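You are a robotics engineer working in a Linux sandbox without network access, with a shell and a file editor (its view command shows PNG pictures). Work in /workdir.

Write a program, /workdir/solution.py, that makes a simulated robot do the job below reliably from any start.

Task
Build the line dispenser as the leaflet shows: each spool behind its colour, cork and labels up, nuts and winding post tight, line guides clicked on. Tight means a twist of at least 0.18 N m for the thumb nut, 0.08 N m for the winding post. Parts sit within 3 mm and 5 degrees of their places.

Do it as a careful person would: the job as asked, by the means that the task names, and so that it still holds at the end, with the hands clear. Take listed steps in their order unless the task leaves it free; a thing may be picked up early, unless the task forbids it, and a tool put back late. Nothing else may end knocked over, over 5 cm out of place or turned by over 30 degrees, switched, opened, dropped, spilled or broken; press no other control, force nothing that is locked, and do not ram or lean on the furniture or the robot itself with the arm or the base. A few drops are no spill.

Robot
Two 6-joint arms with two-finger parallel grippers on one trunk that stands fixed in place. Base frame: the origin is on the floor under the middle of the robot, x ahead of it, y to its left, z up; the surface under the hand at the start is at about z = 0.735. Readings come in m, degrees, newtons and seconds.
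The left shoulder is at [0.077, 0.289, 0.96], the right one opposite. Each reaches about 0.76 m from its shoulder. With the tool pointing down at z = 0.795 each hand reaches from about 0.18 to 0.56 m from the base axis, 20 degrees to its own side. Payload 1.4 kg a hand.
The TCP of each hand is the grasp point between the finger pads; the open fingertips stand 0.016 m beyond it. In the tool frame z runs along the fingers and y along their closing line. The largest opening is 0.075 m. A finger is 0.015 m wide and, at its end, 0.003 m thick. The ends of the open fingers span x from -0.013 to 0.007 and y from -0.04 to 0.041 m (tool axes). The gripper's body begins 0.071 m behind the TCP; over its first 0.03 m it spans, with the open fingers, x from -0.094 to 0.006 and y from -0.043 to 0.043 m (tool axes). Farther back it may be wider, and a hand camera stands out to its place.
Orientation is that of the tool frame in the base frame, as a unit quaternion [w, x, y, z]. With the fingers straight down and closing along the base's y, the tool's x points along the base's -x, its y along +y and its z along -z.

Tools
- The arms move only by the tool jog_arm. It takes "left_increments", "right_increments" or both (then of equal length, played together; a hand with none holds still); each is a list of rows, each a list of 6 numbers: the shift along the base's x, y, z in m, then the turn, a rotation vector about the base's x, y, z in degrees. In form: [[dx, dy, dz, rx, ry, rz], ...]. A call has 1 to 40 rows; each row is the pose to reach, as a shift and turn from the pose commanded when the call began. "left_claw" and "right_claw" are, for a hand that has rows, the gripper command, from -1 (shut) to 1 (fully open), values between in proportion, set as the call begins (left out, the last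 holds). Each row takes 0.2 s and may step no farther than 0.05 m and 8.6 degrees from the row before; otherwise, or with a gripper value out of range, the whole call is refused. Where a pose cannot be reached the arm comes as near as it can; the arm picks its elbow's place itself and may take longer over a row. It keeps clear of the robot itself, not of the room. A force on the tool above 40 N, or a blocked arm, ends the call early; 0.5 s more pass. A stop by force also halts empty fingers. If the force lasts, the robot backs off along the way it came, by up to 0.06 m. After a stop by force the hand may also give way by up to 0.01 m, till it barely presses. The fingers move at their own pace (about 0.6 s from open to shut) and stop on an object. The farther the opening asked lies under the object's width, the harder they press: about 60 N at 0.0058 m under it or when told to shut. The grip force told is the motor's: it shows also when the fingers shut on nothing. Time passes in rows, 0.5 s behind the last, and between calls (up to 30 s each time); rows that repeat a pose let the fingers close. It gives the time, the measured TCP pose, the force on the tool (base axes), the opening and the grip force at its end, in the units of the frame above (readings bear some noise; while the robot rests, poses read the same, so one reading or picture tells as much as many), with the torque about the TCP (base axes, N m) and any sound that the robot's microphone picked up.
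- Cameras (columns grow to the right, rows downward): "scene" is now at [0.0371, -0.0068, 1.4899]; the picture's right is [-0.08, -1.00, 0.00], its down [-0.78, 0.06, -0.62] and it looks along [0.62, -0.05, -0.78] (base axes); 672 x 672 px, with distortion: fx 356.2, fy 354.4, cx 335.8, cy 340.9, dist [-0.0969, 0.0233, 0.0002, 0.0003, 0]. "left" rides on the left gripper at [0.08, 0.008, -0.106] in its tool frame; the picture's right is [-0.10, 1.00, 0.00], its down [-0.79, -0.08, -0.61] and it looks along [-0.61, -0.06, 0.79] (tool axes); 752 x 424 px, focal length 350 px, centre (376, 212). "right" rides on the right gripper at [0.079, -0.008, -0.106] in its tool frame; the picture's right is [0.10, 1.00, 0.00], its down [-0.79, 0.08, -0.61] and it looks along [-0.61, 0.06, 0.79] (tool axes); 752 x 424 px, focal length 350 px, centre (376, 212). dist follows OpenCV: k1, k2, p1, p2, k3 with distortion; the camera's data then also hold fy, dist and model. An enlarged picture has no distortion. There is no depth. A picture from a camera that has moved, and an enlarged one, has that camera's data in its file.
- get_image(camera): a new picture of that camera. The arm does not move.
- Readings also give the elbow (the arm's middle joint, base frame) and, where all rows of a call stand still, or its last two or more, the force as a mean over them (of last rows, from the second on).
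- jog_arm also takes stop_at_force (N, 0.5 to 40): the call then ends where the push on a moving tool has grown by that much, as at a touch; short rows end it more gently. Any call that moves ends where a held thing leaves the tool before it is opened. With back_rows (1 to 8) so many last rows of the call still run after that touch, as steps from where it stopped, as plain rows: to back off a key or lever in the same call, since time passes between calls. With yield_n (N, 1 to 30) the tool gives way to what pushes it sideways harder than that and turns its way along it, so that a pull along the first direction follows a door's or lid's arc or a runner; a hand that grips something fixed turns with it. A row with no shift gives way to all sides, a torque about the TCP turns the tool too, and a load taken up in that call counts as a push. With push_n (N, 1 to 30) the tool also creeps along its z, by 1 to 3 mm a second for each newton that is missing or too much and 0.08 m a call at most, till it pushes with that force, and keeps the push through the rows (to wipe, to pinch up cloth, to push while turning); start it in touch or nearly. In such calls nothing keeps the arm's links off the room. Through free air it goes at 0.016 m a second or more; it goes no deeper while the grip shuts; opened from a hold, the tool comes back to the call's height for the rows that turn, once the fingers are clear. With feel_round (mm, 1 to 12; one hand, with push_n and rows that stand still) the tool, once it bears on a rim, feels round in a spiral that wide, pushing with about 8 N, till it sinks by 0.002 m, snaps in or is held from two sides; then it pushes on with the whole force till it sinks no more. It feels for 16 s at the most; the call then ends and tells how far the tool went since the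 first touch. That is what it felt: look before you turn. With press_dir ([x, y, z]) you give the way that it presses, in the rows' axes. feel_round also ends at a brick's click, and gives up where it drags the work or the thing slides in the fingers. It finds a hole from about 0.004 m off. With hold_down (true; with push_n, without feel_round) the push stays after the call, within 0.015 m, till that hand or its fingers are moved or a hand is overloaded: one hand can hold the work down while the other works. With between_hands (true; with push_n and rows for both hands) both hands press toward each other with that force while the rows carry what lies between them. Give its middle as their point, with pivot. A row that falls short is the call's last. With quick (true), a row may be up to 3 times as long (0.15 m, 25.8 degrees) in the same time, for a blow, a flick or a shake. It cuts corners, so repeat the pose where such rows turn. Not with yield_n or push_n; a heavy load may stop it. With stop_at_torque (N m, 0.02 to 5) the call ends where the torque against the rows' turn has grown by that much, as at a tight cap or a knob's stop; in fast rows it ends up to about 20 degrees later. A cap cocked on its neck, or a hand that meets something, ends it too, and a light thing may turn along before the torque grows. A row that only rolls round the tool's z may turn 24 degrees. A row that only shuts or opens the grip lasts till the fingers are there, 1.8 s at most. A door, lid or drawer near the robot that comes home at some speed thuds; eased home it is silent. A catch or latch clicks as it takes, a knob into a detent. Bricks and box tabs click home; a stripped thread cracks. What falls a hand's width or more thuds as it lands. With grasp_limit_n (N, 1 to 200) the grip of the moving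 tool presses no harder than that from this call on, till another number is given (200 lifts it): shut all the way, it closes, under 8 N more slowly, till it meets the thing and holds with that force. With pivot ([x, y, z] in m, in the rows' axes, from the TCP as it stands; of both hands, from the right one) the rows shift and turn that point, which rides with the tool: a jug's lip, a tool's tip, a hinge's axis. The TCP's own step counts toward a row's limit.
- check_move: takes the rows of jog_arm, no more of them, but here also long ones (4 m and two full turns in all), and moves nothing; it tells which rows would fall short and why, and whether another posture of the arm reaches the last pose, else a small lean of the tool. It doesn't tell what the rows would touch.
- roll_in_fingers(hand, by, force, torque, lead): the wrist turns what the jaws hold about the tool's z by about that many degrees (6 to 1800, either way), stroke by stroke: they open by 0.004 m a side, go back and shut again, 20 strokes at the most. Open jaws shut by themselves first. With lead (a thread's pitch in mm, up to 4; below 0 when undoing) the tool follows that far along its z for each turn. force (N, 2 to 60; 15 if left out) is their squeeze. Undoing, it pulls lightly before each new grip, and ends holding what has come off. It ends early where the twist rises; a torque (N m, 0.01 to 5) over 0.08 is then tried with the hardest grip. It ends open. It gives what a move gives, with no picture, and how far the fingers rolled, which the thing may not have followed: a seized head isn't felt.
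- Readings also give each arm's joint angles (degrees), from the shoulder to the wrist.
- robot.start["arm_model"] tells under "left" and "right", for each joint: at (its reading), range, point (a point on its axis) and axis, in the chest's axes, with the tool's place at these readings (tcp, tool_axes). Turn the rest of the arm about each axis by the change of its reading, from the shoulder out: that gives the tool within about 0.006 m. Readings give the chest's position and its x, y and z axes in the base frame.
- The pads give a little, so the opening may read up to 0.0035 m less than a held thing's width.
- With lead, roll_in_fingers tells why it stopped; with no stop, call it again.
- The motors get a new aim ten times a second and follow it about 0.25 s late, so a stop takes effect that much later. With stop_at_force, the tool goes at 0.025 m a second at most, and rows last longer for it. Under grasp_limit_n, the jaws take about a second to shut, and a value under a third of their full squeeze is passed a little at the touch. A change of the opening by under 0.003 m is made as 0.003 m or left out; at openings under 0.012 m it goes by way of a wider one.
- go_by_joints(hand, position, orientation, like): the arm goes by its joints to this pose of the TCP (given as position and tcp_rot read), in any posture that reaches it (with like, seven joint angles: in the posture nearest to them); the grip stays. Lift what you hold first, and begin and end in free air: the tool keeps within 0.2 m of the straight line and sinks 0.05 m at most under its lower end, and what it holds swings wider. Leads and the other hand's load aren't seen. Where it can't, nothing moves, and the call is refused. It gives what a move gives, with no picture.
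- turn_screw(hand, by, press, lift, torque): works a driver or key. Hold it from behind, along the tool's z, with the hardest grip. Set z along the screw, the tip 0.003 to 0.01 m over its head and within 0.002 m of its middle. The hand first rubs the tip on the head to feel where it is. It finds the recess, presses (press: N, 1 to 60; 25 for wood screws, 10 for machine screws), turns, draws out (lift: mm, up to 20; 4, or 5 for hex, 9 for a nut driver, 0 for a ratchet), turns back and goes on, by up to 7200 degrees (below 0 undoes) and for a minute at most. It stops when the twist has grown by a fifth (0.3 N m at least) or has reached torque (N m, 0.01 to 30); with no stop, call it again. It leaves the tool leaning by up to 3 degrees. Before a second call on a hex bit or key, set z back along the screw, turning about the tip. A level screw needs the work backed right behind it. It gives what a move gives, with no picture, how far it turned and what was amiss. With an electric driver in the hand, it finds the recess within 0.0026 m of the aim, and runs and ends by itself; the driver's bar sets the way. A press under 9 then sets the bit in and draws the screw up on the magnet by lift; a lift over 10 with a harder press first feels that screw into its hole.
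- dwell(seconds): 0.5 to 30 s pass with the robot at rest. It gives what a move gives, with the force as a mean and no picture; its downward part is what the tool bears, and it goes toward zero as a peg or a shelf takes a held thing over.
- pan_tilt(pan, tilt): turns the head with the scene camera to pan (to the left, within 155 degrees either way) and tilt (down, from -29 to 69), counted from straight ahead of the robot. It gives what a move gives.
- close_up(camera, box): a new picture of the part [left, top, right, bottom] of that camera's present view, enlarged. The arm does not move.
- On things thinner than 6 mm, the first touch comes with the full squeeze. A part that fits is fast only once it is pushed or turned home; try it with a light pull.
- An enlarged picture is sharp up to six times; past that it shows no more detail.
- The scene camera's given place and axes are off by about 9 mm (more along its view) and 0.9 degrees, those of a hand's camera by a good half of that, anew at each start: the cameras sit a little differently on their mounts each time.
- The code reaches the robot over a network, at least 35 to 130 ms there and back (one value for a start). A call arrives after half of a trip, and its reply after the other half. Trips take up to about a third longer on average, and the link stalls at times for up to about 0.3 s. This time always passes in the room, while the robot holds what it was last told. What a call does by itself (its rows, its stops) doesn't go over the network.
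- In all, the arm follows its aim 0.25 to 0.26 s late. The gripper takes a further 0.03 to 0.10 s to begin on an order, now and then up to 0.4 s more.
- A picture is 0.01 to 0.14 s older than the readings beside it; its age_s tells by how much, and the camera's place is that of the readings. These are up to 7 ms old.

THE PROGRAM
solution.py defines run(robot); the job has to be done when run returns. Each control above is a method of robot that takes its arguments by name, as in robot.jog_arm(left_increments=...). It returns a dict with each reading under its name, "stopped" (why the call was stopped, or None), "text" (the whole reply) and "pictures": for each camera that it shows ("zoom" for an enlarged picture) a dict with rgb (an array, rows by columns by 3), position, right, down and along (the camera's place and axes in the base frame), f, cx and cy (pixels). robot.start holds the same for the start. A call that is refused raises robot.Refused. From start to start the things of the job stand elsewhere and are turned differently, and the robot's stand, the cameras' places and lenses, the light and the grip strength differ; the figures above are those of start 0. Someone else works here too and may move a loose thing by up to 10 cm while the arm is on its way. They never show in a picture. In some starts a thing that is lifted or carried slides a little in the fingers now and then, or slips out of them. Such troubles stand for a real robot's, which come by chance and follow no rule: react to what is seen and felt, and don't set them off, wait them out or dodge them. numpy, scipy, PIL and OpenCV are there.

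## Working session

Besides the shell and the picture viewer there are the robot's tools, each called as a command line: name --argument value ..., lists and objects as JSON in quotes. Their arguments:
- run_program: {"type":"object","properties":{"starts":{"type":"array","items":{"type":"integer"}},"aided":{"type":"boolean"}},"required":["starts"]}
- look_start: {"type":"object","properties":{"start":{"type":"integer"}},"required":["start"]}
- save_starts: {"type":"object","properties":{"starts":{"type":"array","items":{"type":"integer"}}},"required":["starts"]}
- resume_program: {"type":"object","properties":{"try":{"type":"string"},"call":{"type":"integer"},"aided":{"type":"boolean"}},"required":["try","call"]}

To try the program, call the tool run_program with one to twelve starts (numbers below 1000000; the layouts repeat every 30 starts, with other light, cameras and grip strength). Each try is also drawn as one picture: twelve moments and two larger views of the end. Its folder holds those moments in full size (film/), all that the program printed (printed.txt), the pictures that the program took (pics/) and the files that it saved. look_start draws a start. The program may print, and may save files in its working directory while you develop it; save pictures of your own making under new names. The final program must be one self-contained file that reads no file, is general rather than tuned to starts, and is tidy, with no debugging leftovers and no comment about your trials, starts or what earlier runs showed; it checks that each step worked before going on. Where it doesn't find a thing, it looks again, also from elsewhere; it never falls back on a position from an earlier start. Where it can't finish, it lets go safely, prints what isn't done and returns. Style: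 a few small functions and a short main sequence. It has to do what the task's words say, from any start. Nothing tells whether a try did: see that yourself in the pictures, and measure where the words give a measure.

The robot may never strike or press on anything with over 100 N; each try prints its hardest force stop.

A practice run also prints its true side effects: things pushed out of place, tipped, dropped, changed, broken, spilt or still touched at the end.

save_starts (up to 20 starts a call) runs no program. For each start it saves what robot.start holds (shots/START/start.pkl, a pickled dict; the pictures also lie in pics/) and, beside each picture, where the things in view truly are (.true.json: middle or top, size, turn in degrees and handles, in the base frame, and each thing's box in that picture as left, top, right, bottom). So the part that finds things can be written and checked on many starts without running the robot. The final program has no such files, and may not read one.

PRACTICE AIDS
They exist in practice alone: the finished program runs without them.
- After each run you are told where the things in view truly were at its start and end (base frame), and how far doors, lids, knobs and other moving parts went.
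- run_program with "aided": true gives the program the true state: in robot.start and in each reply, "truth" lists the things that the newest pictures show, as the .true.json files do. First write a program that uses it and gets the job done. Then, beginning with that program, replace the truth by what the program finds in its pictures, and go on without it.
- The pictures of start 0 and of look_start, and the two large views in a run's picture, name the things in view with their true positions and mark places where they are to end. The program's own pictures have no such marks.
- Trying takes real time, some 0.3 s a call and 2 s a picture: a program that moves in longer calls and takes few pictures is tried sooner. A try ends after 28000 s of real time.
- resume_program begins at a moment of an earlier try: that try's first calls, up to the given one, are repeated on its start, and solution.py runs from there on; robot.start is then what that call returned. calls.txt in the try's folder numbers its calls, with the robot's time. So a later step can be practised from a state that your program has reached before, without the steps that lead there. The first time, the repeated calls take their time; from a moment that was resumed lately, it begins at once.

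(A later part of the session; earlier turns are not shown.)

View /workdir/pics/ends.png

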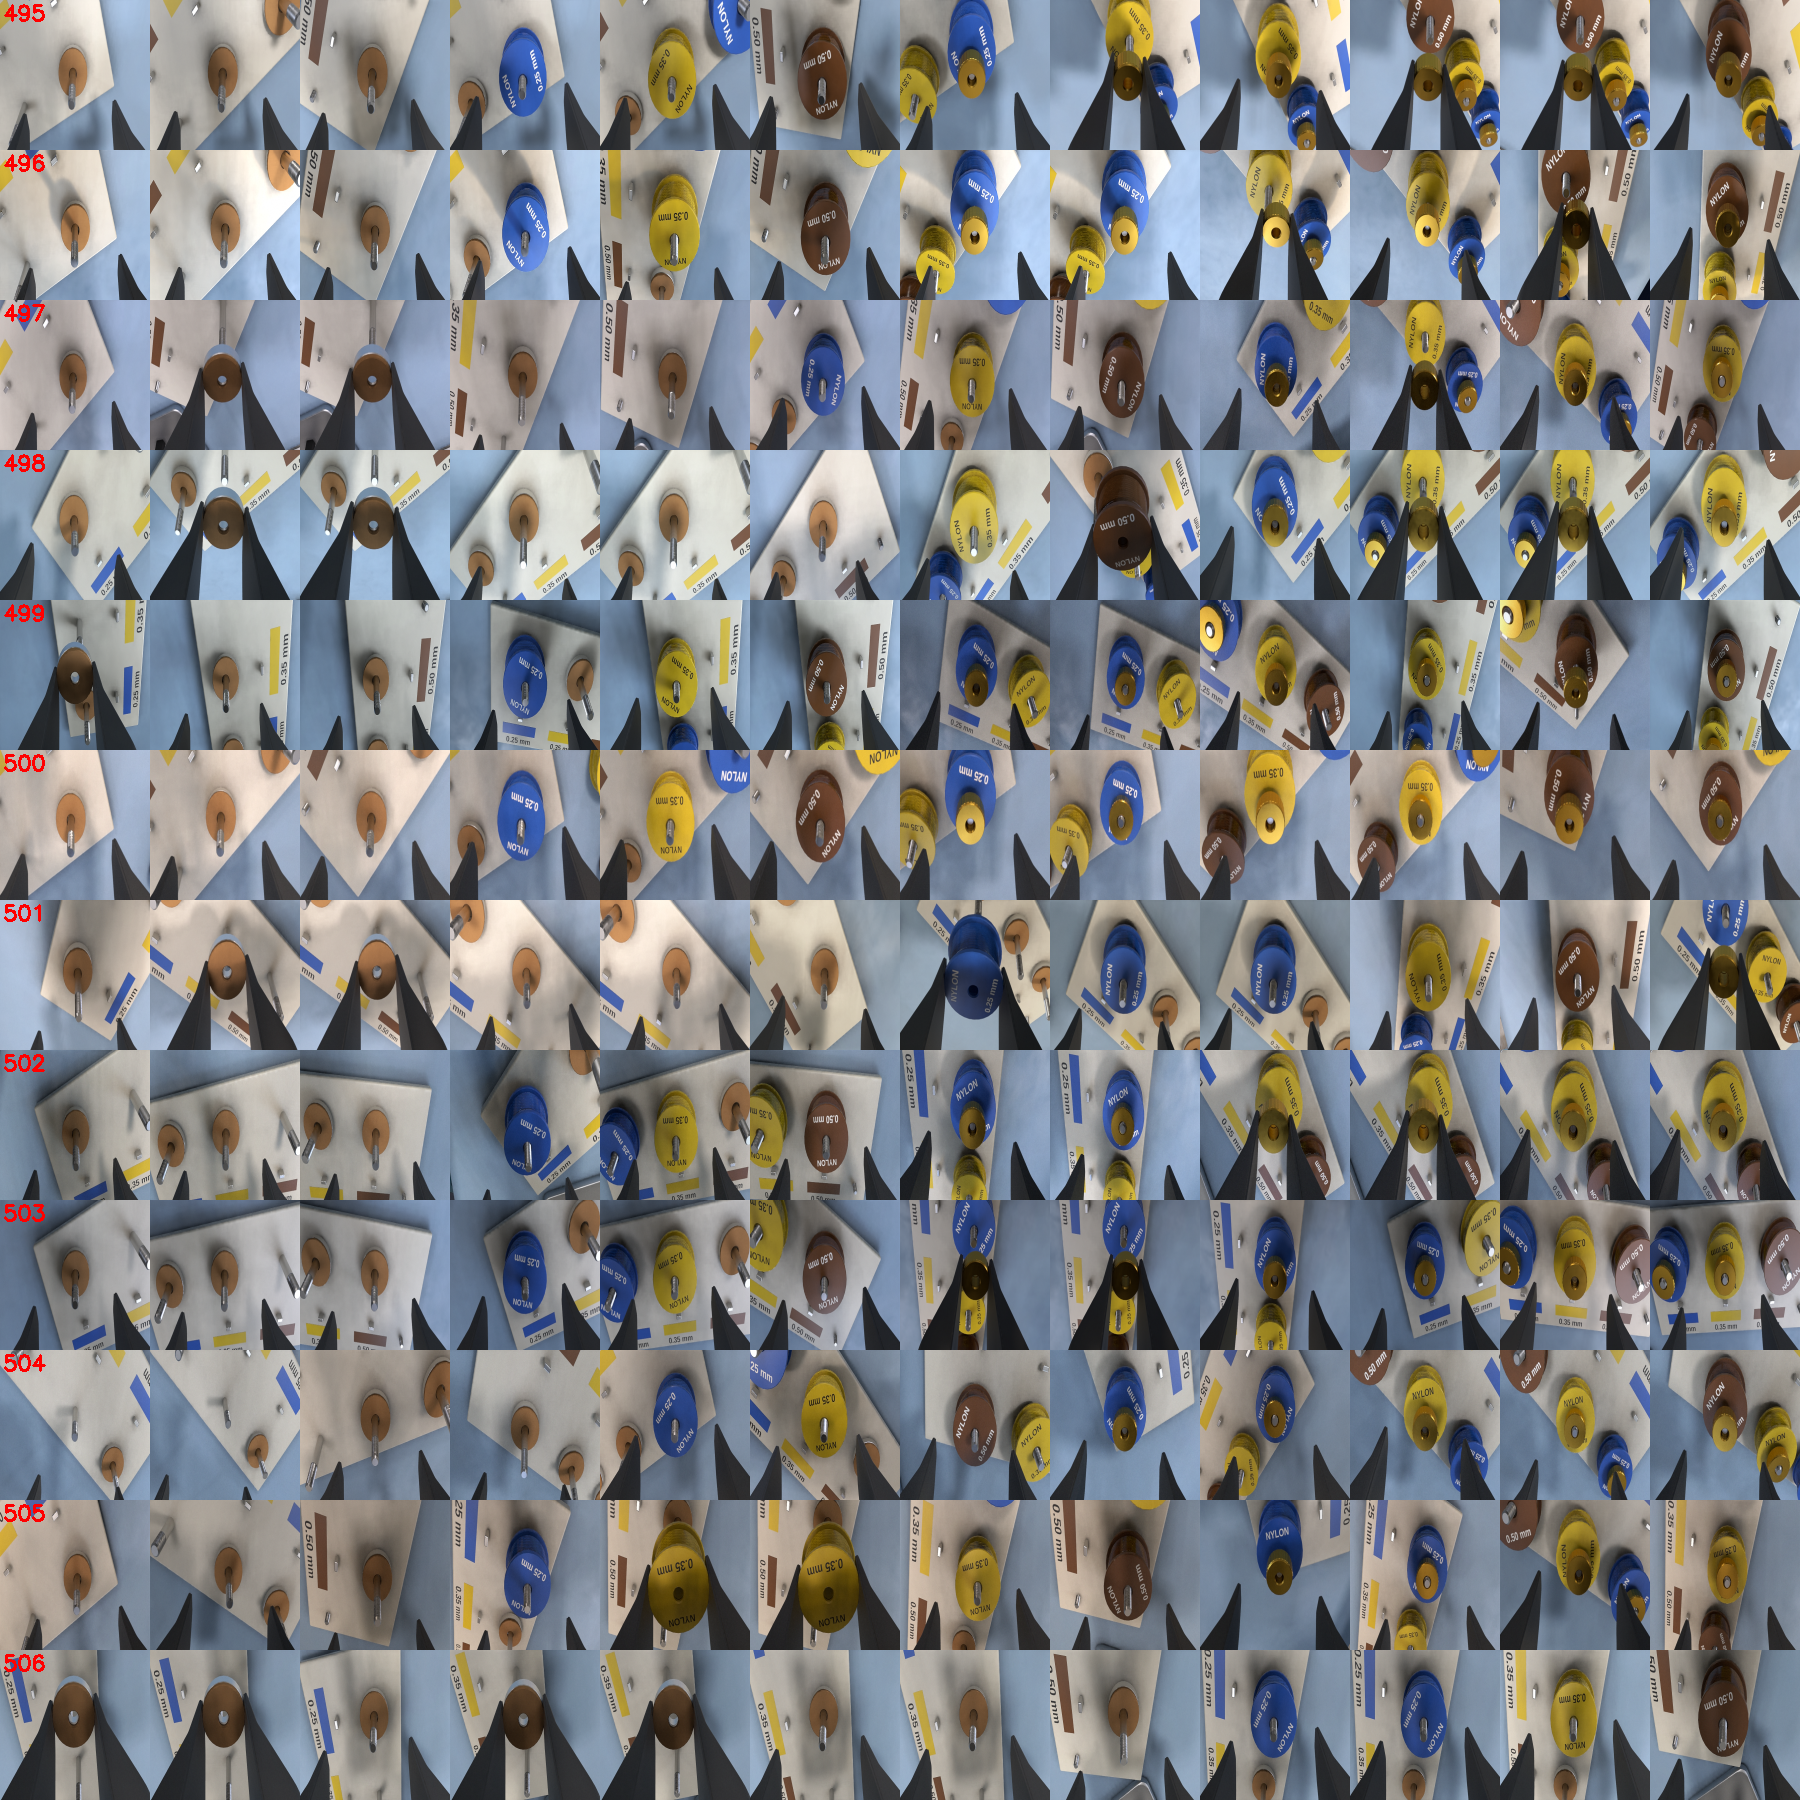

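```bash
cd /workdir; cat dev/ends.py; cat dev/bc.py; python dev/segs.py 066; ls runs/066_start497; cat runs/066_start497/printed.txt; grep -l . runs/066*/printed.txt | xargs tail -n 3
```

```text
import glob,sys,cv2,numpy as np,os
tiles=[]
for d in sorted(glob.glob(f'/workdir/runs/{sys.argv[1]}*')):
    ps=sorted((p for p in glob.glob(d+'/pics/*.png') if p.endswith(('left.png','right.png'))),key=lambda p:int(os.path.basename(p).split('_')[0]))
    im=cv2.imread(ps[-2]); im=cv2.resize(im,(600,338),interpolation=cv2.INTER_AREA)
    cv2.putText(im,d[-3:],(5,25),0,.9,(0,0,255),2); tiles.append(im)
while len(tiles)%3: tiles.append(tiles[0]*0)
cv2.imwrite('/workdir/pics/ends.png',np.vstack([np.hstack(tiles[i:i+3]) for i in range(0,len(tiles),3)]))
"""bc.py RUN_start lo-hi[,lo-hi] [w]: pictures by call number, for builds without notes"""
import glob,sys,os,cv2,numpy as np
d='/workdir/runs/'+sys.argv[1]; W=int(sys.argv[3]) if len(sys.argv)>3 else 300
calls=[l.split() for l in open(d+'/calls.txt')]; pc=[int(c[0]) for c in calls if c[3] in('get_image','close_up')]
ps=sorted(glob.glob(d+'/pics/*.png'),key=lambda p:int(os.path.basename(p).split('_')[0])); ps=ps[len(ps)-len(pc):]
T=[]
for r in sys.argv[2].split(','):
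    lo,hi=map(int,r.split('-'))
    for n,p in zip(pc,ps):
        if lo<=n<=hi:
            im=cv2.imread(p); s=W/im.shape[1]; im=cv2.resize(im,None,fx=s,fy=s,interpolation=cv2.INTER_AREA); t=np.zeros((W,W,3),np.uint8); t[:im.shape[0],:im.shape[1]]=im[:W,:W]
            cv2.putText(t,str(n),(3,16),0,.6,(0,0,255),2); T.append(t)
k=1800//W; T+=[T[0]*0]*(-len(T)%k); cv2.imwrite('/workdir/pics/a.png',np.vstack([np.hstack(T[i:i+k]) for i in range(0,len(T),k)]))
495 6:l15/0 21:r14/0 35:l23/1 58:l28/0 86:l33/3g2 119:l23/2 142:l30/3 172:l28/3 200:l29/3 229:l30/3 259:l18/2 277:l27/2 304:l32/3g2 336:l29/3 365:r24/2 389:l26/3 415:l113/1g2 528:r32/4 560:l113/1g2 673:r30/4 703:r113/1g2 816:r55/3g6 871:r35/2g2 906:r29/2 935:r32/4g2 967:r68/1g2
496 6:l15/0 21:r14/0 35:rEX7/1 42:l14/1 56:lEX7/1 63:lEX7/1 70:l25/1 95:l21/1 116:l27/0 143:l26/0 169:l21/1 190:l26/0 216:l27/0 243:l29/3 272:l29/3 301:l24/2 325:l30/4g2 355:l29/3 384:l22/2g2 406:lEX7/1 413:l36/4 449:l32/4 481:r24/2 505:l30/4 535:l113/1g2 648:r29/4 677:l113/1g2 790:r24/2 814:r27/3 841:l114/1g2 955:r57/2g6 1012:r37/2g2 1049:r33/3g2 1082:r31/4 1113:r69/1g2
497 6:l15/0 21:r14/0 35:l21/1 56:l22/1 78:l27/0 105:r26/0 131:l24/0 155:l25/0 180:l29/3 209:l27/3 236:l24/2 260:l14/1 274:r18/4 292:lEX7/1 299:l27/3 326:l32/3 358:l24/2 382:l30/3 412:l29/3 441:r41/5g3 482:l113/1g2 595:r29/4 624:l113/1g2 737:r27/3 764:r113/1g2 877:r45/2g6 922:r29/2g2 951:r30/2 981:r28/3 1009:r68/1g2
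498 6:l15/0 21:r14/0 35:l21/1 56:r30/0 86:r24/0 110:l21/1 131:r31/4 162:l21/1 183:r36/5 219:r16/1 235:r26/2 261:l31/3 292:l24/2 316:r31/4 347:l24/2 371:r31/4 402:l34/4 436:r29/4g2 465:r113/1g2 578:r28/3 606:r113/1g2 719:r42/5g3 761:r113/1g2 874:r29/2g2 903:r29/2 932:r30/2 962:r29/3 991:r13/0g2 1004:r13/0g2 1017:l25/0g2 1042:r69/1g2 1111:r33/1g2
499 6:l15/0 21:r14/0 35:l23/1 58:r27/0 85:r27/0 112:r24/0 136:l29/3 165:l36/6 201:l23/2 224:l31/3 255:l31/4 286:l24/2 310:l35/4g2 345:l31/3 376:r31/4 407:r113/1g2 520:r30/3 550:l112/1g2 662:r27/3 689:l113/1g2 802:r32/3 834:r33/3 867:r36/3g2 903:r24/2 927:l41/5g3 968:l68/1g2
500 6:l15/0 21:r14/0 35:l21/1 56:l22/1 78:l24/0 102:l23/1 125:l28/0 153:l23/0 176:l27/3 203:l27/3 230:l25/1 255:l27/2 282:l19/2 301:l24/2 325:l29/3 354:l29/3 383:l27/3 410:l30/3 440:r23/2 463:r21/1 484:l30/5 514:l112/1g2 626:r26/2 652:l27/3 679:l112/1g2 791:r27/2 818:l29/4 847:l112/1g2 959:r27/2 986:l35/3 1021:r23/1 1044:l34/2 1078:r28/2 1106:l33/2 1139:r25/2 1164:l33/4 1197:l68/1g2
501 6:l15/0 21:r14/0 35:l29/0 64:l26/0 90:l21/0 111:l31/3 142:l24/2 166:l27/3 193:r14/1 207:r24/2 231:r32/4 263:l22/1 285:r32/4 317:l30/8 347:lEX7/1 354:l14/1 368:lEX7/1 375:l17/3 392:l21/1 413:l29/4 442:l27/3 469:r30/4 499:r113/1g2 612:r36/4 648:r112/1g2 760:r51/6g5 811:l112/1g2 923:r32/3 955:r29/3g2 984:r29/2 1013:r28/3 1041:l69/1g2
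502 6:l15/0 21:r14/0 35:r26/0 61:l27/3 88:l29/3 117:l23/2 140:l29/3 169:l14/1 183:lEX7/1 190:l31/3g2 221:r18/4 239:lEX7/1 246:l32/4g2 278:l17/1 295:l24/1 319:l27/3 346:l29/3 375:r30/4 405:r112/1g2 517:r30/3 547:l113/1g2 660:r22/1 682:l29/4g2 711:l112/1g2 823:r27/2g2 850:r27/2 877:r24/2 901:l28/2 929:r23/1 952:l35/4 987:l69/1g2
503 6:l15/0 21:r14/0 35:l27/0 62:l26/0 88:r27/0 115:l33/3g2 148:l22/1 170:l29/3 199:l23/2 222:l31/3 253:l22/1 275:l27/3 302:l14/1 316:l23/2 339:l31/3g2 370:l29/3 399:r34/4 433:l113/1g2 546:r27/3 573:l113/1g2 686:r24/2 710:l33/5 743:l113/1g2 856:r31/3 887:r29/2 916:r25/2 941:l37/3g2 978:r23/1 1001:l30/4 1031:l69/1g2
504 6:l15/0 21:r14/0 35:l27/0 62:l28/3 90:l14/1 104:r18/4 122:lEX7/1 129:l24/2 153:l35/3 188:l25/3 213:r35/4 248:l32/3 280:l18/3 298:l25/1 323:l32/4 355:l22/1 377:l22/1 399:r29/3 428:r34/4g2 462:l112/1g2 574:r28/3 602:r112/1g2 714:r32/4 746:r112/1g2 858:r35/8 893:rEX7/1 900:rEX7/1 907:r33/4 940:r28/2 968:r27/2g2 995:r28/4 1023:r68/1g2
505 6:l15/0 21:r14/0 35:r23/2 58:l27/0 85:l26/0 111:l27/3 138:r29/3 167:l17/2 184:l21/1 205:l22/2 227:l29/3 256:l29/3 285:l16/2 301:l13/1 314:l25/1 339:l29/4 368:l29/3 397:r29/4 426:l112/1g2 538:r23/2 561:r30/4 591:l113/1g2 704:r23/2 727:r29/4 756:r112/1g2 868:r33/2g2 901:r30/2 931:r30/2 961:r30/4 991:r69/1g2
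506 6:l15/0 21:r14/0 35:l29/0 64:r25/0 89:l31/3 120:l25/2 145:l30/3 175:l14/1 189:l16/2 205:l24/2 229:l29/4 258:l38/6 296:l14/1 310:l23/2 333:l29/3 362:l30/3g2 392:r31/3 423:l113/1g2 536:r31/4 567:r114/1g2 681:r24/2 705:r39/5g3 744:r113/1g2 857:r34/2 891:r33/3 924:r29/2g2 953:r26/3 979:r69/1g2
calls.txt
film
film.png
pics
printed.txt
solution.py
The line dispenser is built.
==> runs/066_start495/printed.txt <==
The line dispenser is built.

==> runs/066_start496/printed.txt <==
The line dispenser is built.

==> runs/066_start497/printed.txt <==
The line dispenser is built.

==> runs/066_start498/printed.txt <==
The line dispenser is built.

==> runs/066_start499/printed.txt <==
The line dispenser is built.

==> runs/066_start500/printed.txt <==
The line dispenser is built.

==> runs/066_start501/printed.txt <==
The line dispenser is built.

==> runs/066_start502/printed.txt <==
The line dispenser is built.

==> runs/066_start503/printed.txt <==
The line dispenser is built.

==> runs/066_start504/printed.txt <==
The line dispenser is built.

==> runs/066_start505/printed.txt <==
The line dispenser is built.

==> runs/066_start506/printed.txt <==
The line dispenser is built.
```

```bash
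cd /workdir; python dev/ends.py 066; cp pics/ends.png pics/ends066a.png; python dev/bc.py 066_start497 877-925 225; cp pics/a.png pics/b497.png; python dev/bc.py 066_start498 985-1145 300; cp pics/a.png pics/b498.png; sed -n '877,922p' runs/066_start497/calls.txt | cut -c1-150 | head -50
```

```text
877 1509.5 s close_up
878 1509.6 s close_up
879 1513.5 s go_by_joints
880 1517.9 s jog_arm
881 1518.0 s get_image
882 1520.4 s jog_arm
883 1523.0 s jog_arm
884 1523.1 s close_up
885 1525.2 s jog_arm
886 1526.2 s jog_arm
887 1528.0 s jog_arm
888 1531.6 s jog_arm
889 1531.6 s get_image
890 1534.6 s jog_arm
891 1534.7 s get_image
892 1537.7 s jog_arm
893 1537.8 s get_image
894 1539.4 s jog_arm
895 1540.6 s jog_arm
896 1557.8 s jog_arm
897 1558.6 s go_by_joints
898 1560.0 s jog_arm
899 1560.8 s go_by_joints
900 1563.6 s jog_arm
901 1563.7 s get_image
902 1565.3 s jog_arm
903 1566.5 s jog_arm
904 1583.7 s jog_arm
905 1584.5 s go_by_joints
906 1585.9 s jog_arm
907 1586.7 s go_by_joints
908 1589.5 s jog_arm
909 1589.6 s get_image
910 1591.2 s jog_arm
911 1592.5 s jog_arm
912 1597.5 s jog_arm
913 1598.3 s jog_arm
914 1599.3 s jog_arm
915 1600.9 s jog_arm
916 1601.9 s jog_arm
917 1602.7 s go_by_joints
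918 1603.7 s jog_arm
919 1603.8 s get_image
920 1604.0 s close_up
921 1610.4 s jog_arm
922 1610.4 s close_up
```

View /workdir/pics/ends066a.png

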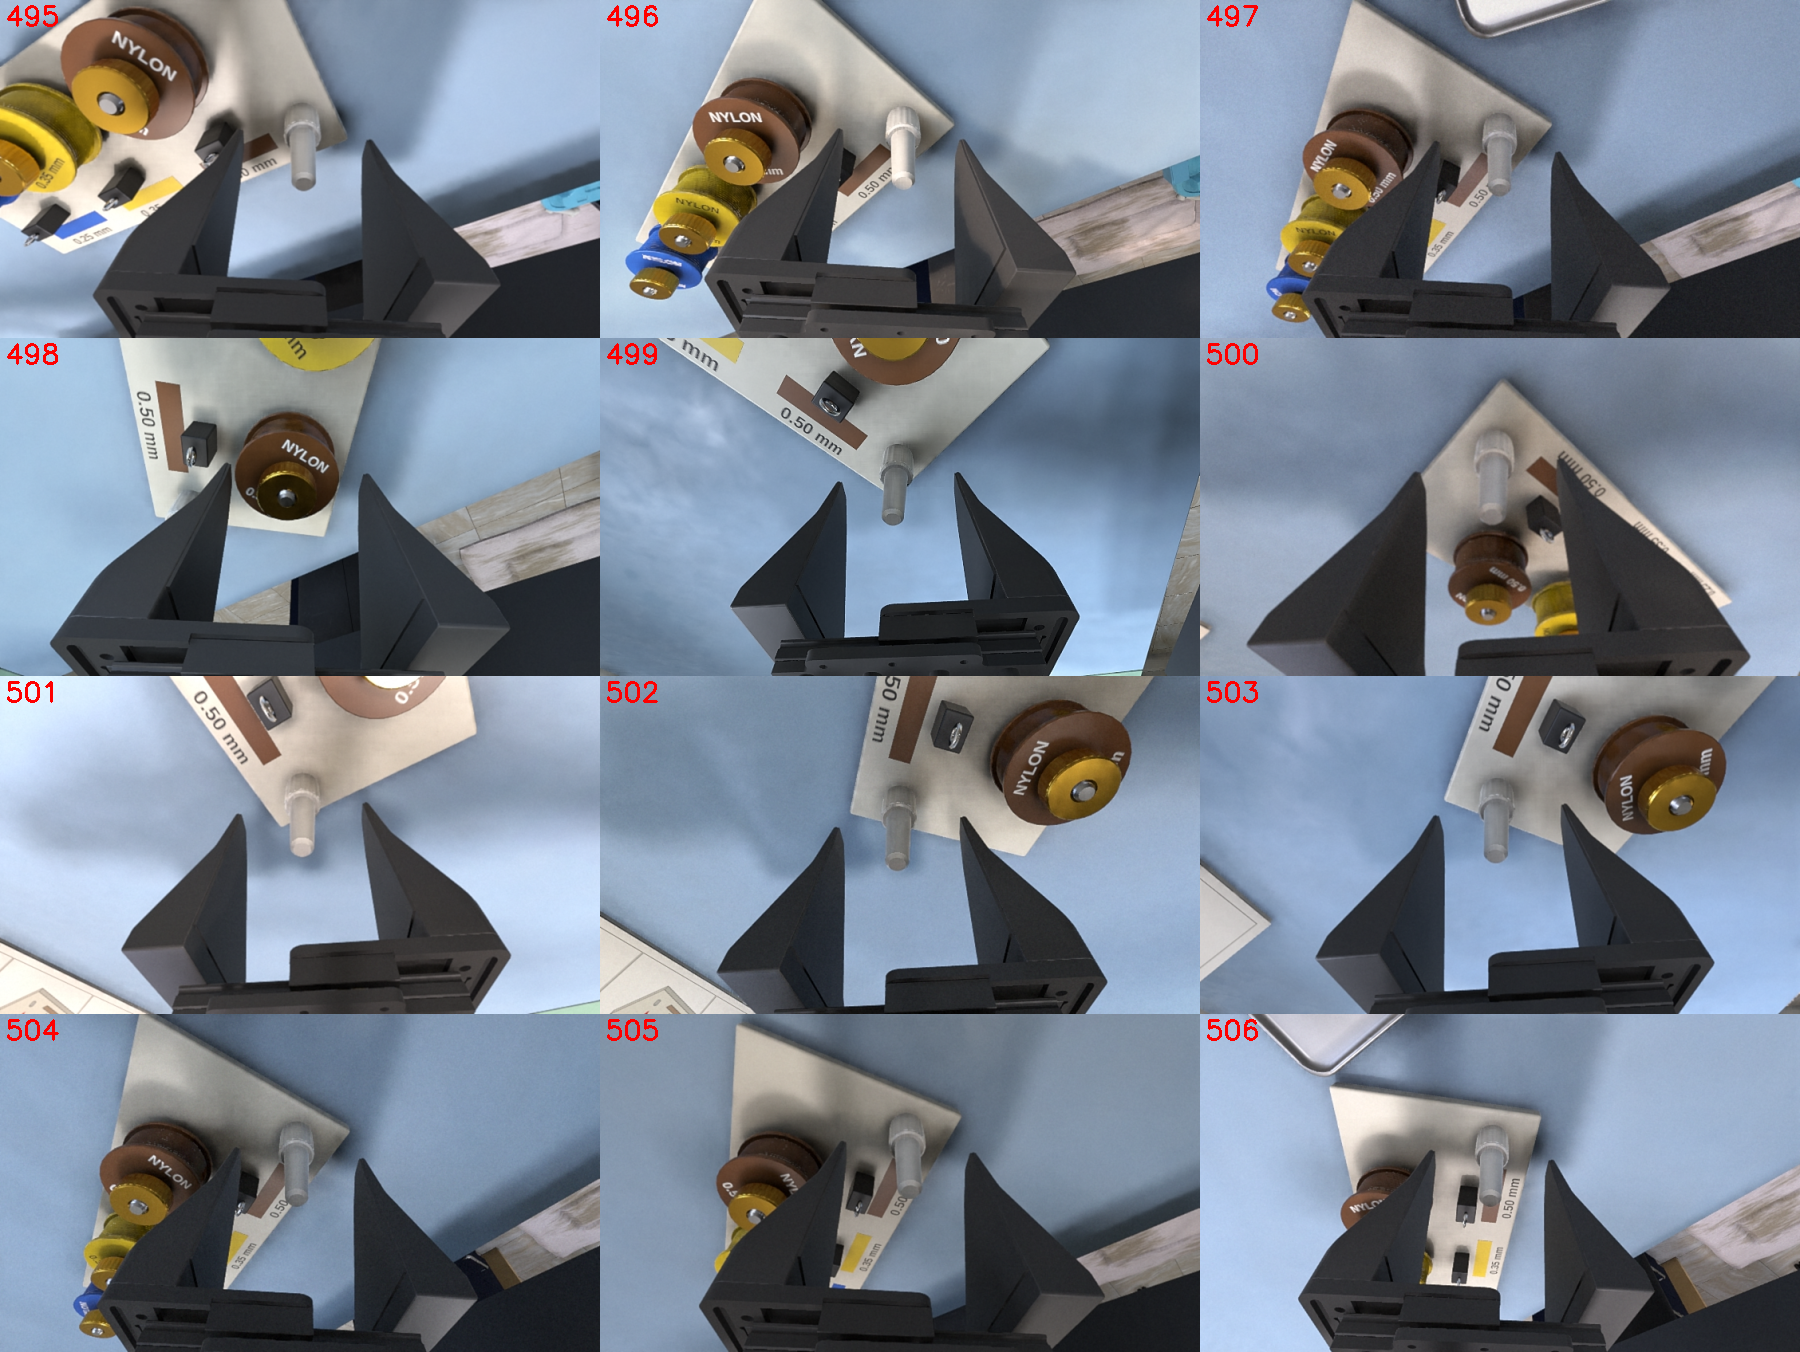

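View /workdir/pics/b498.png

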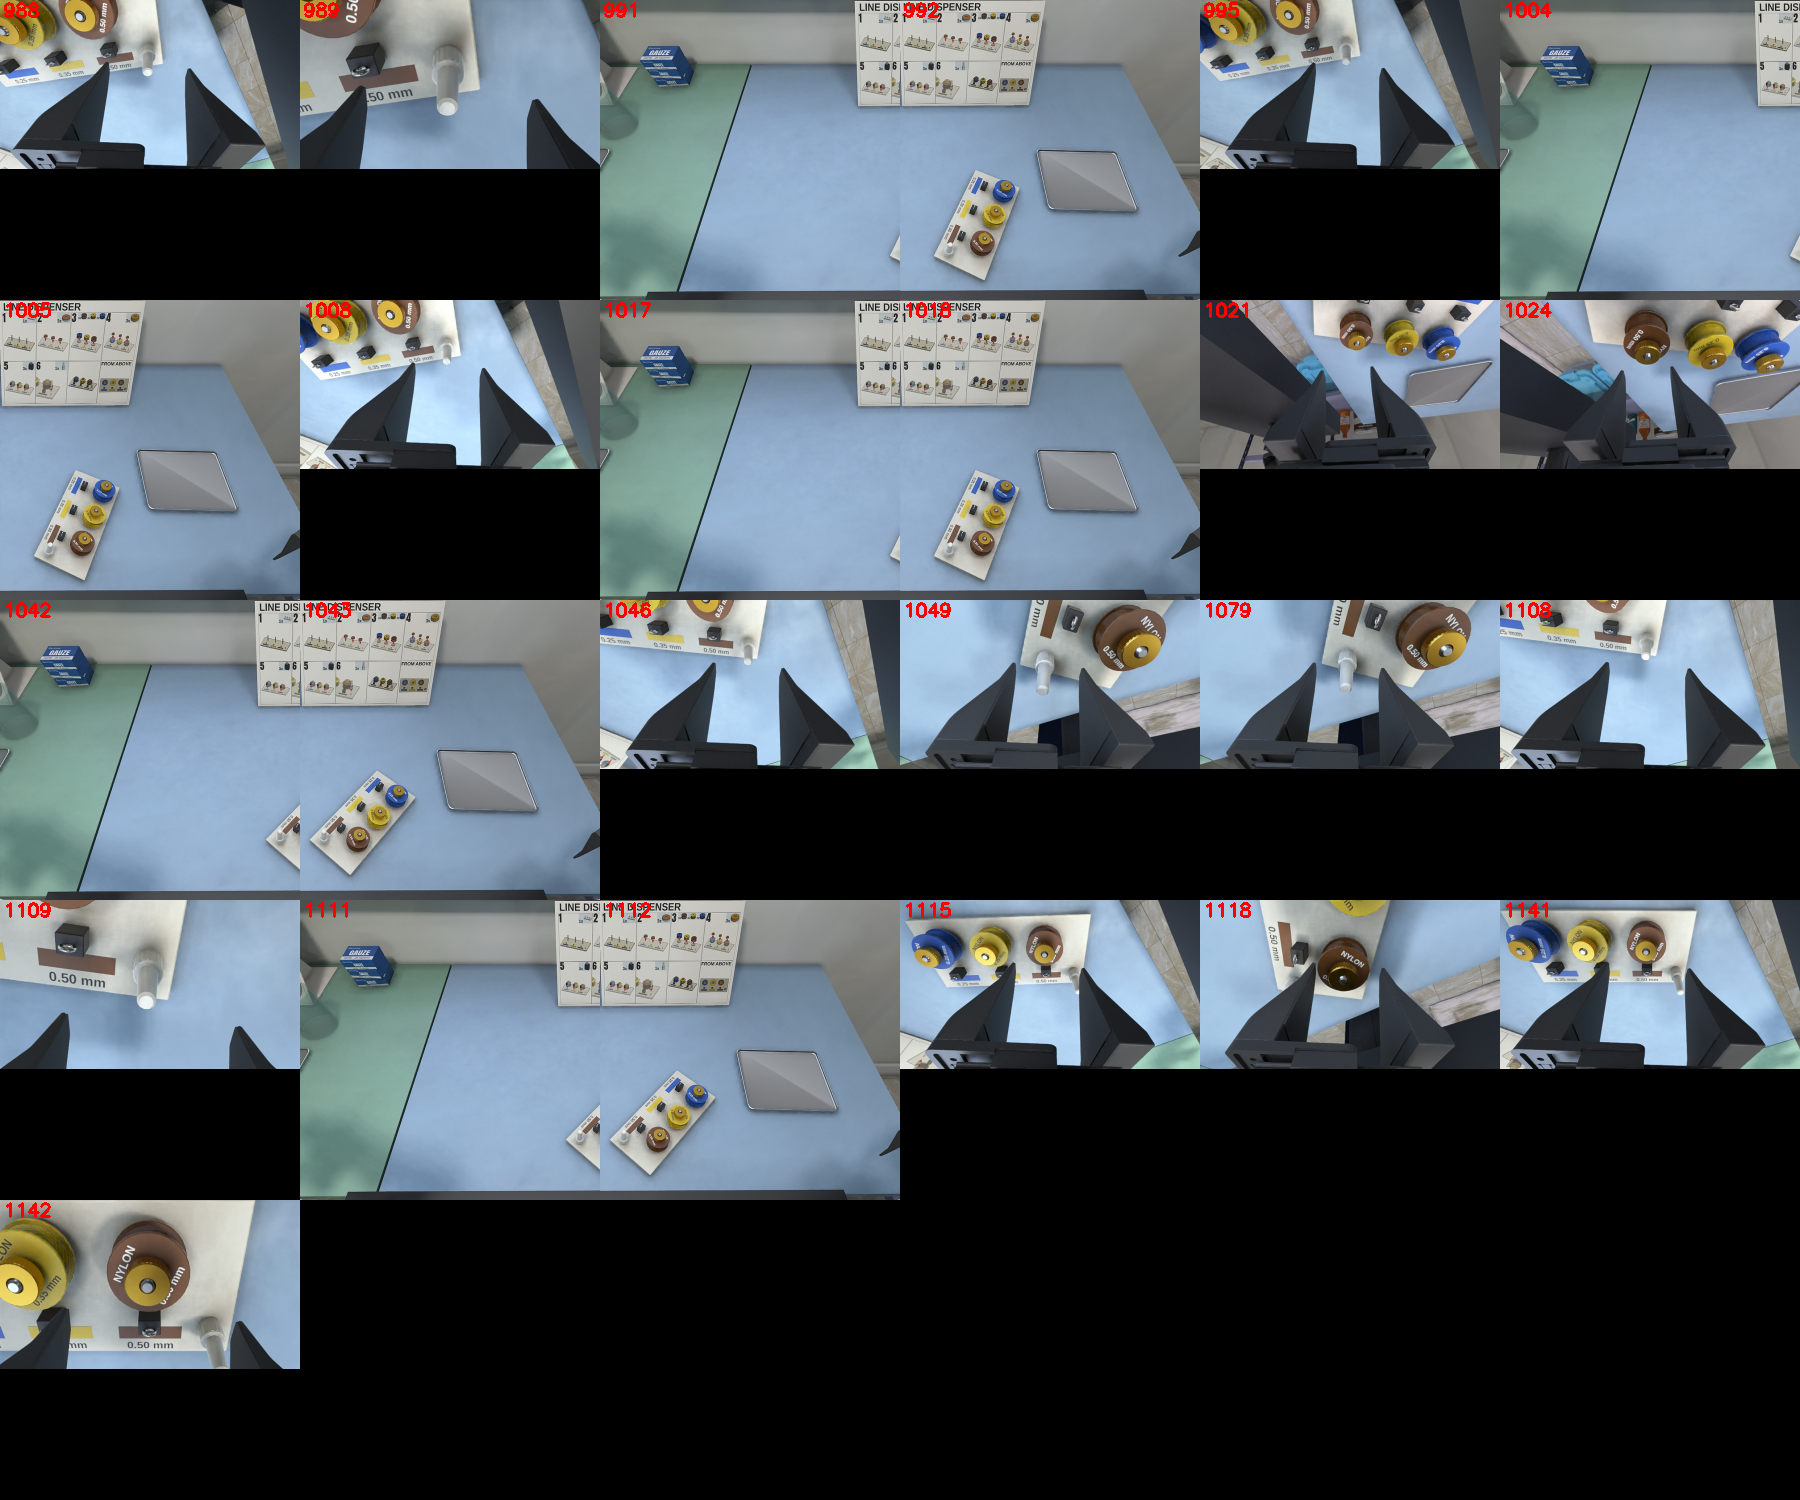

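View /workdir/pics/b497.png

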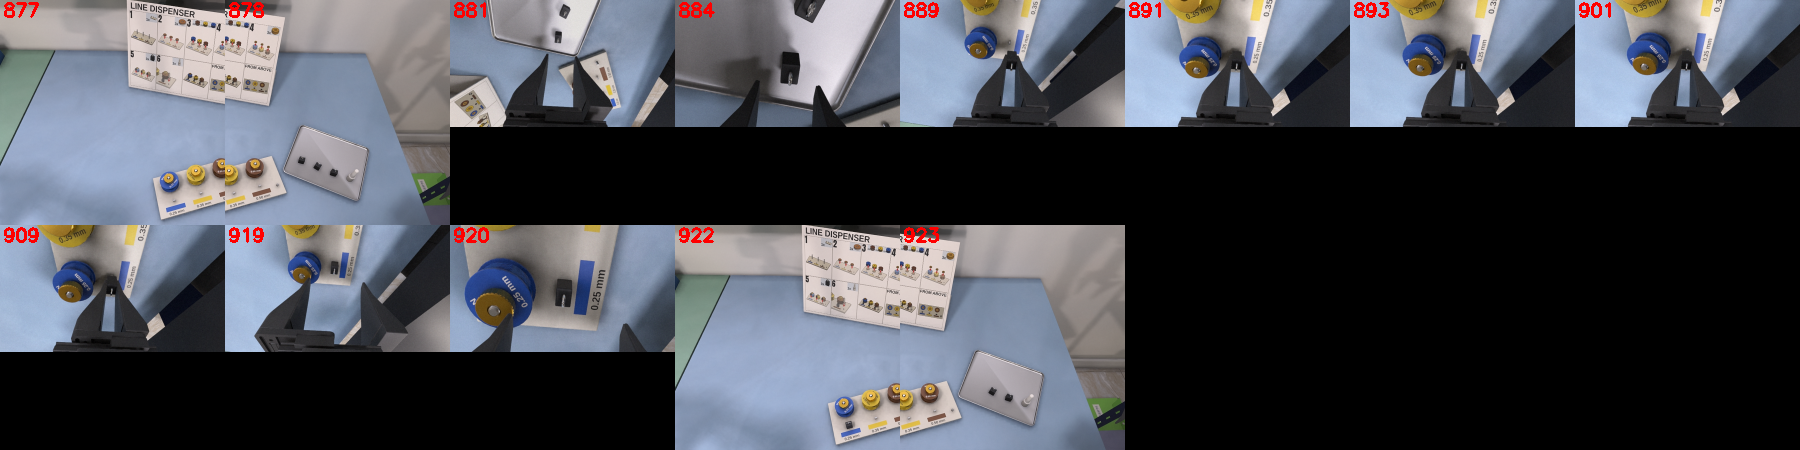

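```bash
cd /workdir; sed -n '989,1150p' runs/066_start498/calls.txt | awk '{printf "%s:%s:%s ", $1,$2,$4}'; echo; grep -n "^def \|^class " solution.py | tail -70
```

```text
989:1687.9:close_up 990:1692.4:jog_arm 991:1692.5:close_up 992:1692.5:close_up 993:1694.1:go_by_joints 994:1698.7:jog_arm 995:1698.7:get_image 996:1702.4:jog_arm 997:1704.1:jog_arm 998:1704.9:jog_arm 999:1705.9:jog_arm 1000:1707.2:jog_arm 1001:1708.2:jog_arm 1002:1709.0:go_by_joints 1003:1715.6:jog_arm 1004:1715.7:close_up 1005:1715.8:close_up 1006:1717.3:go_by_joints 1007:1721.9:jog_arm 1008:1722.0:get_image 1009:1725.7:jog_arm 1010:1727.4:jog_arm 1011:1728.2:jog_arm 1012:1729.2:jog_arm 1013:1730.5:jog_arm 1014:1731.5:jog_arm 1015:1732.2:go_by_joints 1016:1738.8:jog_arm 1017:1738.9:close_up 1018:1738.9:close_up 1019:1740.8:go_by_joints 1020:1747.6:jog_arm 1021:1747.6:get_image 1022:1749.1:jog_arm 1023:1751.8:jog_arm 1024:1751.9:get_image 1025:1753.5:jog_arm 1026:1755.1:jog_arm 1027:1756.0:jog_arm 1028:1757.1:jog_arm 1029:1758.0:jog_arm 1030:1759.0:jog_arm 1031:1760.0:jog_arm 1032:1760.9:jog_arm 1033:1761.9:jog_arm 1034:1762.8:jog_arm 1035:1763.6:jog_arm 1036:1764.3:jog_arm 1037:1765.7:jog_arm 1038:1767.3:jog_arm 1039:1768.2:jog_arm 1040:1769.0:go_by_joints 1041:1774.5:jog_arm 1042:1774.6:close_up 1043:1774.7:close_up 1044:1776.2:go_by_joints 1045:1781.4:jog_arm 1046:1781.4:get_image 1047:1785.1:jog_arm 1048:1787.7:jog_arm 1049:1787.7:get_image 1050:1790.5:jog_arm 1051:1792.9:jog_arm 1052:1798.1:jog_arm 1053:1798.8:jog_arm 1054:1799.8:jog_arm 1055:1801.0:jog_arm 1056:1803.3:jog_arm 1057:1805.9:jog_arm 1058:1808.0:jog_arm 1059:1813.7:jog_arm 1060:1814.5:jog_arm 1061:1815.6:jog_arm 1062:1816.8:jog_arm 1063:1819.3:jog_arm 1064:1821.9:jog_arm 1065:1824.1:jog_arm 1066:1828.8:jog_arm 1067:1829.6:jog_arm 1068:1830.8:jog_arm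 1069:1831.9:jog_arm 1070:1834.3:jog_arm 1071:1836.9:jog_arm 1072:1839.2:jog_arm 1073:1844.4:jog_arm 1074:1845.2:jog_arm 1075:1846.3:jog_arm 1076:1847.5:jog_arm 1077:1849.8:jog_arm 1078:1852.4:jog_arm 1079:1852.5:get_image 1080:1854.9:jog_arm 1081:1859.7:jog_arm 1082:1860.5:jog_arm 1083:1861.6:jog_arm 1084:1862.8:jog_arm 1085:1865.1:jog_arm 1086:1867.7:jog_arm 1087:1869.9:jog_arm 1088:1872.7:jog_arm 1089:1873.5:jog_arm 1090:1874.6:jog_arm 1091:1875.8:jog_arm 1092:1876.5:go_by_joints 1093:1877.9:jog_arm 1094:1880.7:jog_arm 1095:1881.8:jog_arm 1096:1883.0:jog_arm 1097:1884.3:jog_arm 1098:1885.5:jog_arm 1099:1886.7:jog_arm 1100:1887.8:jog_arm 1101:1889.0:jog_arm 1102:1889.7:jog_arm 1103:1890.9:jog_arm 1104:1892.3:jog_arm 1105:1893.3:jog_arm 1106:1895.4:jog_arm 1107:1896.4:jog_arm 1108:1896.4:get_image 1109:1896.6:close_up 1110:1901.9:jog_arm 1111:1902.0:close_up 1112:1902.0:close_up 1113:1903.9:go_by_joints 1114:1908.3:jog_arm 1115:1908.3:get_image 1116:1912.0:jog_arm 1117:1914.6:jog_arm 1118:1914.6:get_image 1119:1917.5:jog_arm 1120:1919.7:jog_arm 1121:1920.7:jog_arm 1122:1921.5:jog_arm 1123:1922.5:jog_arm 1124:1923.6:jog_arm 1125:1924.4:go_by_joints 1126:1925.2:jog_arm 1127:1927.7:jog_arm 1128:1928.9:jog_arm 1129:1930.0:jog_arm 1130:1931.3:jog_arm 1131:1932.5:jog_arm 1132:1933.7:jog_arm 1133:1934.9:jog_arm 1134:1936.0:jog_arm 1135:1936.8:jog_arm 1136:1937.8:jog_arm 1137:1939.1:jog_arm 1138:1940.1:jog_arm 1139:1942.2:jog_arm 1140:1943.2:jog_arm 1141:1943.3:get_image 1142:1943.5:close_up 1143:1947.7:jog_arm 
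672:def tint_of(view, kind, T):
687:def shows_top(view, kind, foot):
711:def panorama(robot, correction):
723:def without_specks(mask, size):
728:def table_top(view):
741:def off_base(base, points):
746:def resting(base, point, yaw=0, overhang=0):
751:def likeness(view, part, score, lenient=False):
759:def how_it_lies(wide, close, sort, place):
784:def sightings(view, base, top, sorts):
800:class Memory:
822:class Scene:
909:def same(part, other):
913:def among(part, others):
917:def covers(view, part, other):
939:def cheapest(options):
944:def gripper(opening):
957:def opening_for(kind):
961:def girth(kind, grip):
966:def grip_on(kind, tilt=0, yaw=0):
975:def hull(kind):
983:def tipping(kind, tilt, yaw, angle):
991:def headroom(points, parts):
1001:def gaps(points, parts):
1008:def crowding(scene, points, own, fixed=None):
1024:def blindness(arm, base, hand):
1031:def best_hold(arm, scene, kind, T, grip, pin=False, free=False):
1059:def holds_on(arms, scene, part, tilts):
1069:def plan_mounting(arms, scene, part, home):
1082:def free_spots(scene, part, zone):
1095:def plan_shifting(arms, scene, part, zone=NOWHERE, then=None):
1108:def plan_righting(arms, scene, part):
1125:def rake_on(arm, part, tilt, roll):
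1131:def plan_raking(arms, scene, part):
1159:def awkwardness(base, margin=0):
1168:def drawn(base, handle, d):
1176:def pulls(arm, scene, handle, hold, direction):
1203:def plan_hauling(arms, scene):
1220:def plan(arms, scene, home):
1243:def homes():
1255:def fingertip(view, shade, hand, side, opening):
1270:def find_camera_error(arm):
1300:def find_base(arm, guess, span=0):
1313:def find_part(view, part, span, heights, doubt, turns=range(-18, 19, 6)):
1325:def find_standing(arm, part, T, span):
1335:def find_held(arm):
1347:def look_at(arm, T, height, short, turn=0):
1362:def examine(arm, scene, lead):
1379:def search(arm, scene, home, place):
1395:def get_ready(arm, scene):
1411:def hover(arm, goal, T, locate, within):
1425:def first_sight(arm, hand, locate, opening):
1439:def seize(arm, part, grip, locate):
1459:def pick_up(arm, part, grip):
1470:def carry(arm, scene, T):
1481:def put_down(arm, scene, T):
1494:def shift_part(arm, scene, part, grip, target):
1500:def turn_up(arm, scene, part, grip, target):
1511:def push_on(arm, base, spiral):
1547:def mount(arm, scene, part, grip, home):
1571:def confirm(arm, scene, home, base):
1581:def inspect(arm, scene, home):
1591:def height_on_pin(arm, home, base, expected):
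1607:def twist_home(arm):
1619:def tighten(arm, scene, home):
1656:def haul(arm, scene, handle, grip, way):
1674:def rake(arm, scene, part, tilt, roll, pull):
1698:def back_out(arm, scene):
1709:class Job:
1794:def run(robot):
```

```bash
cd /workdir; python dev/bc.py 066_start501 317-374 225; cp pics/a.png pics/c1.png; python dev/bc.py 066_start504 90-128,858-906 225; cp pics/a.png pics/c2.png; python dev/bc.py 066_start497 260-298 225; cp pics/a.png pics/c3.png; python dev/bc.py 066_start502 169-189,221-245 225; cp pics/a.png pics/c4.png; python dev/bc.py 066_start496 35-69,384-412 225; cp pics/a.png pics/c5.png
python - <<'E'
import cv2,numpy as np
L=lambda n:cv2.imread(f'/workdir/pics/c{n}.png')
cv2.imwrite('/workdir/pics/d1.png',np.vstack([L(1),L(2)]))
cv2.imwrite('/workdir/pics/d2.png',np.vstack([L(3),L(4),L(5)]))
print([L(n).shape for n in range(1,6)])
E
```

```text
[(900, 1800, 3), (1350, 1800, 3), (675, 1800, 3), (675, 1800, 3), (900, 1800, 3)]
```

View /workdir/pics/d1.png

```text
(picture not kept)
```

View /workdir/pics/d2.png

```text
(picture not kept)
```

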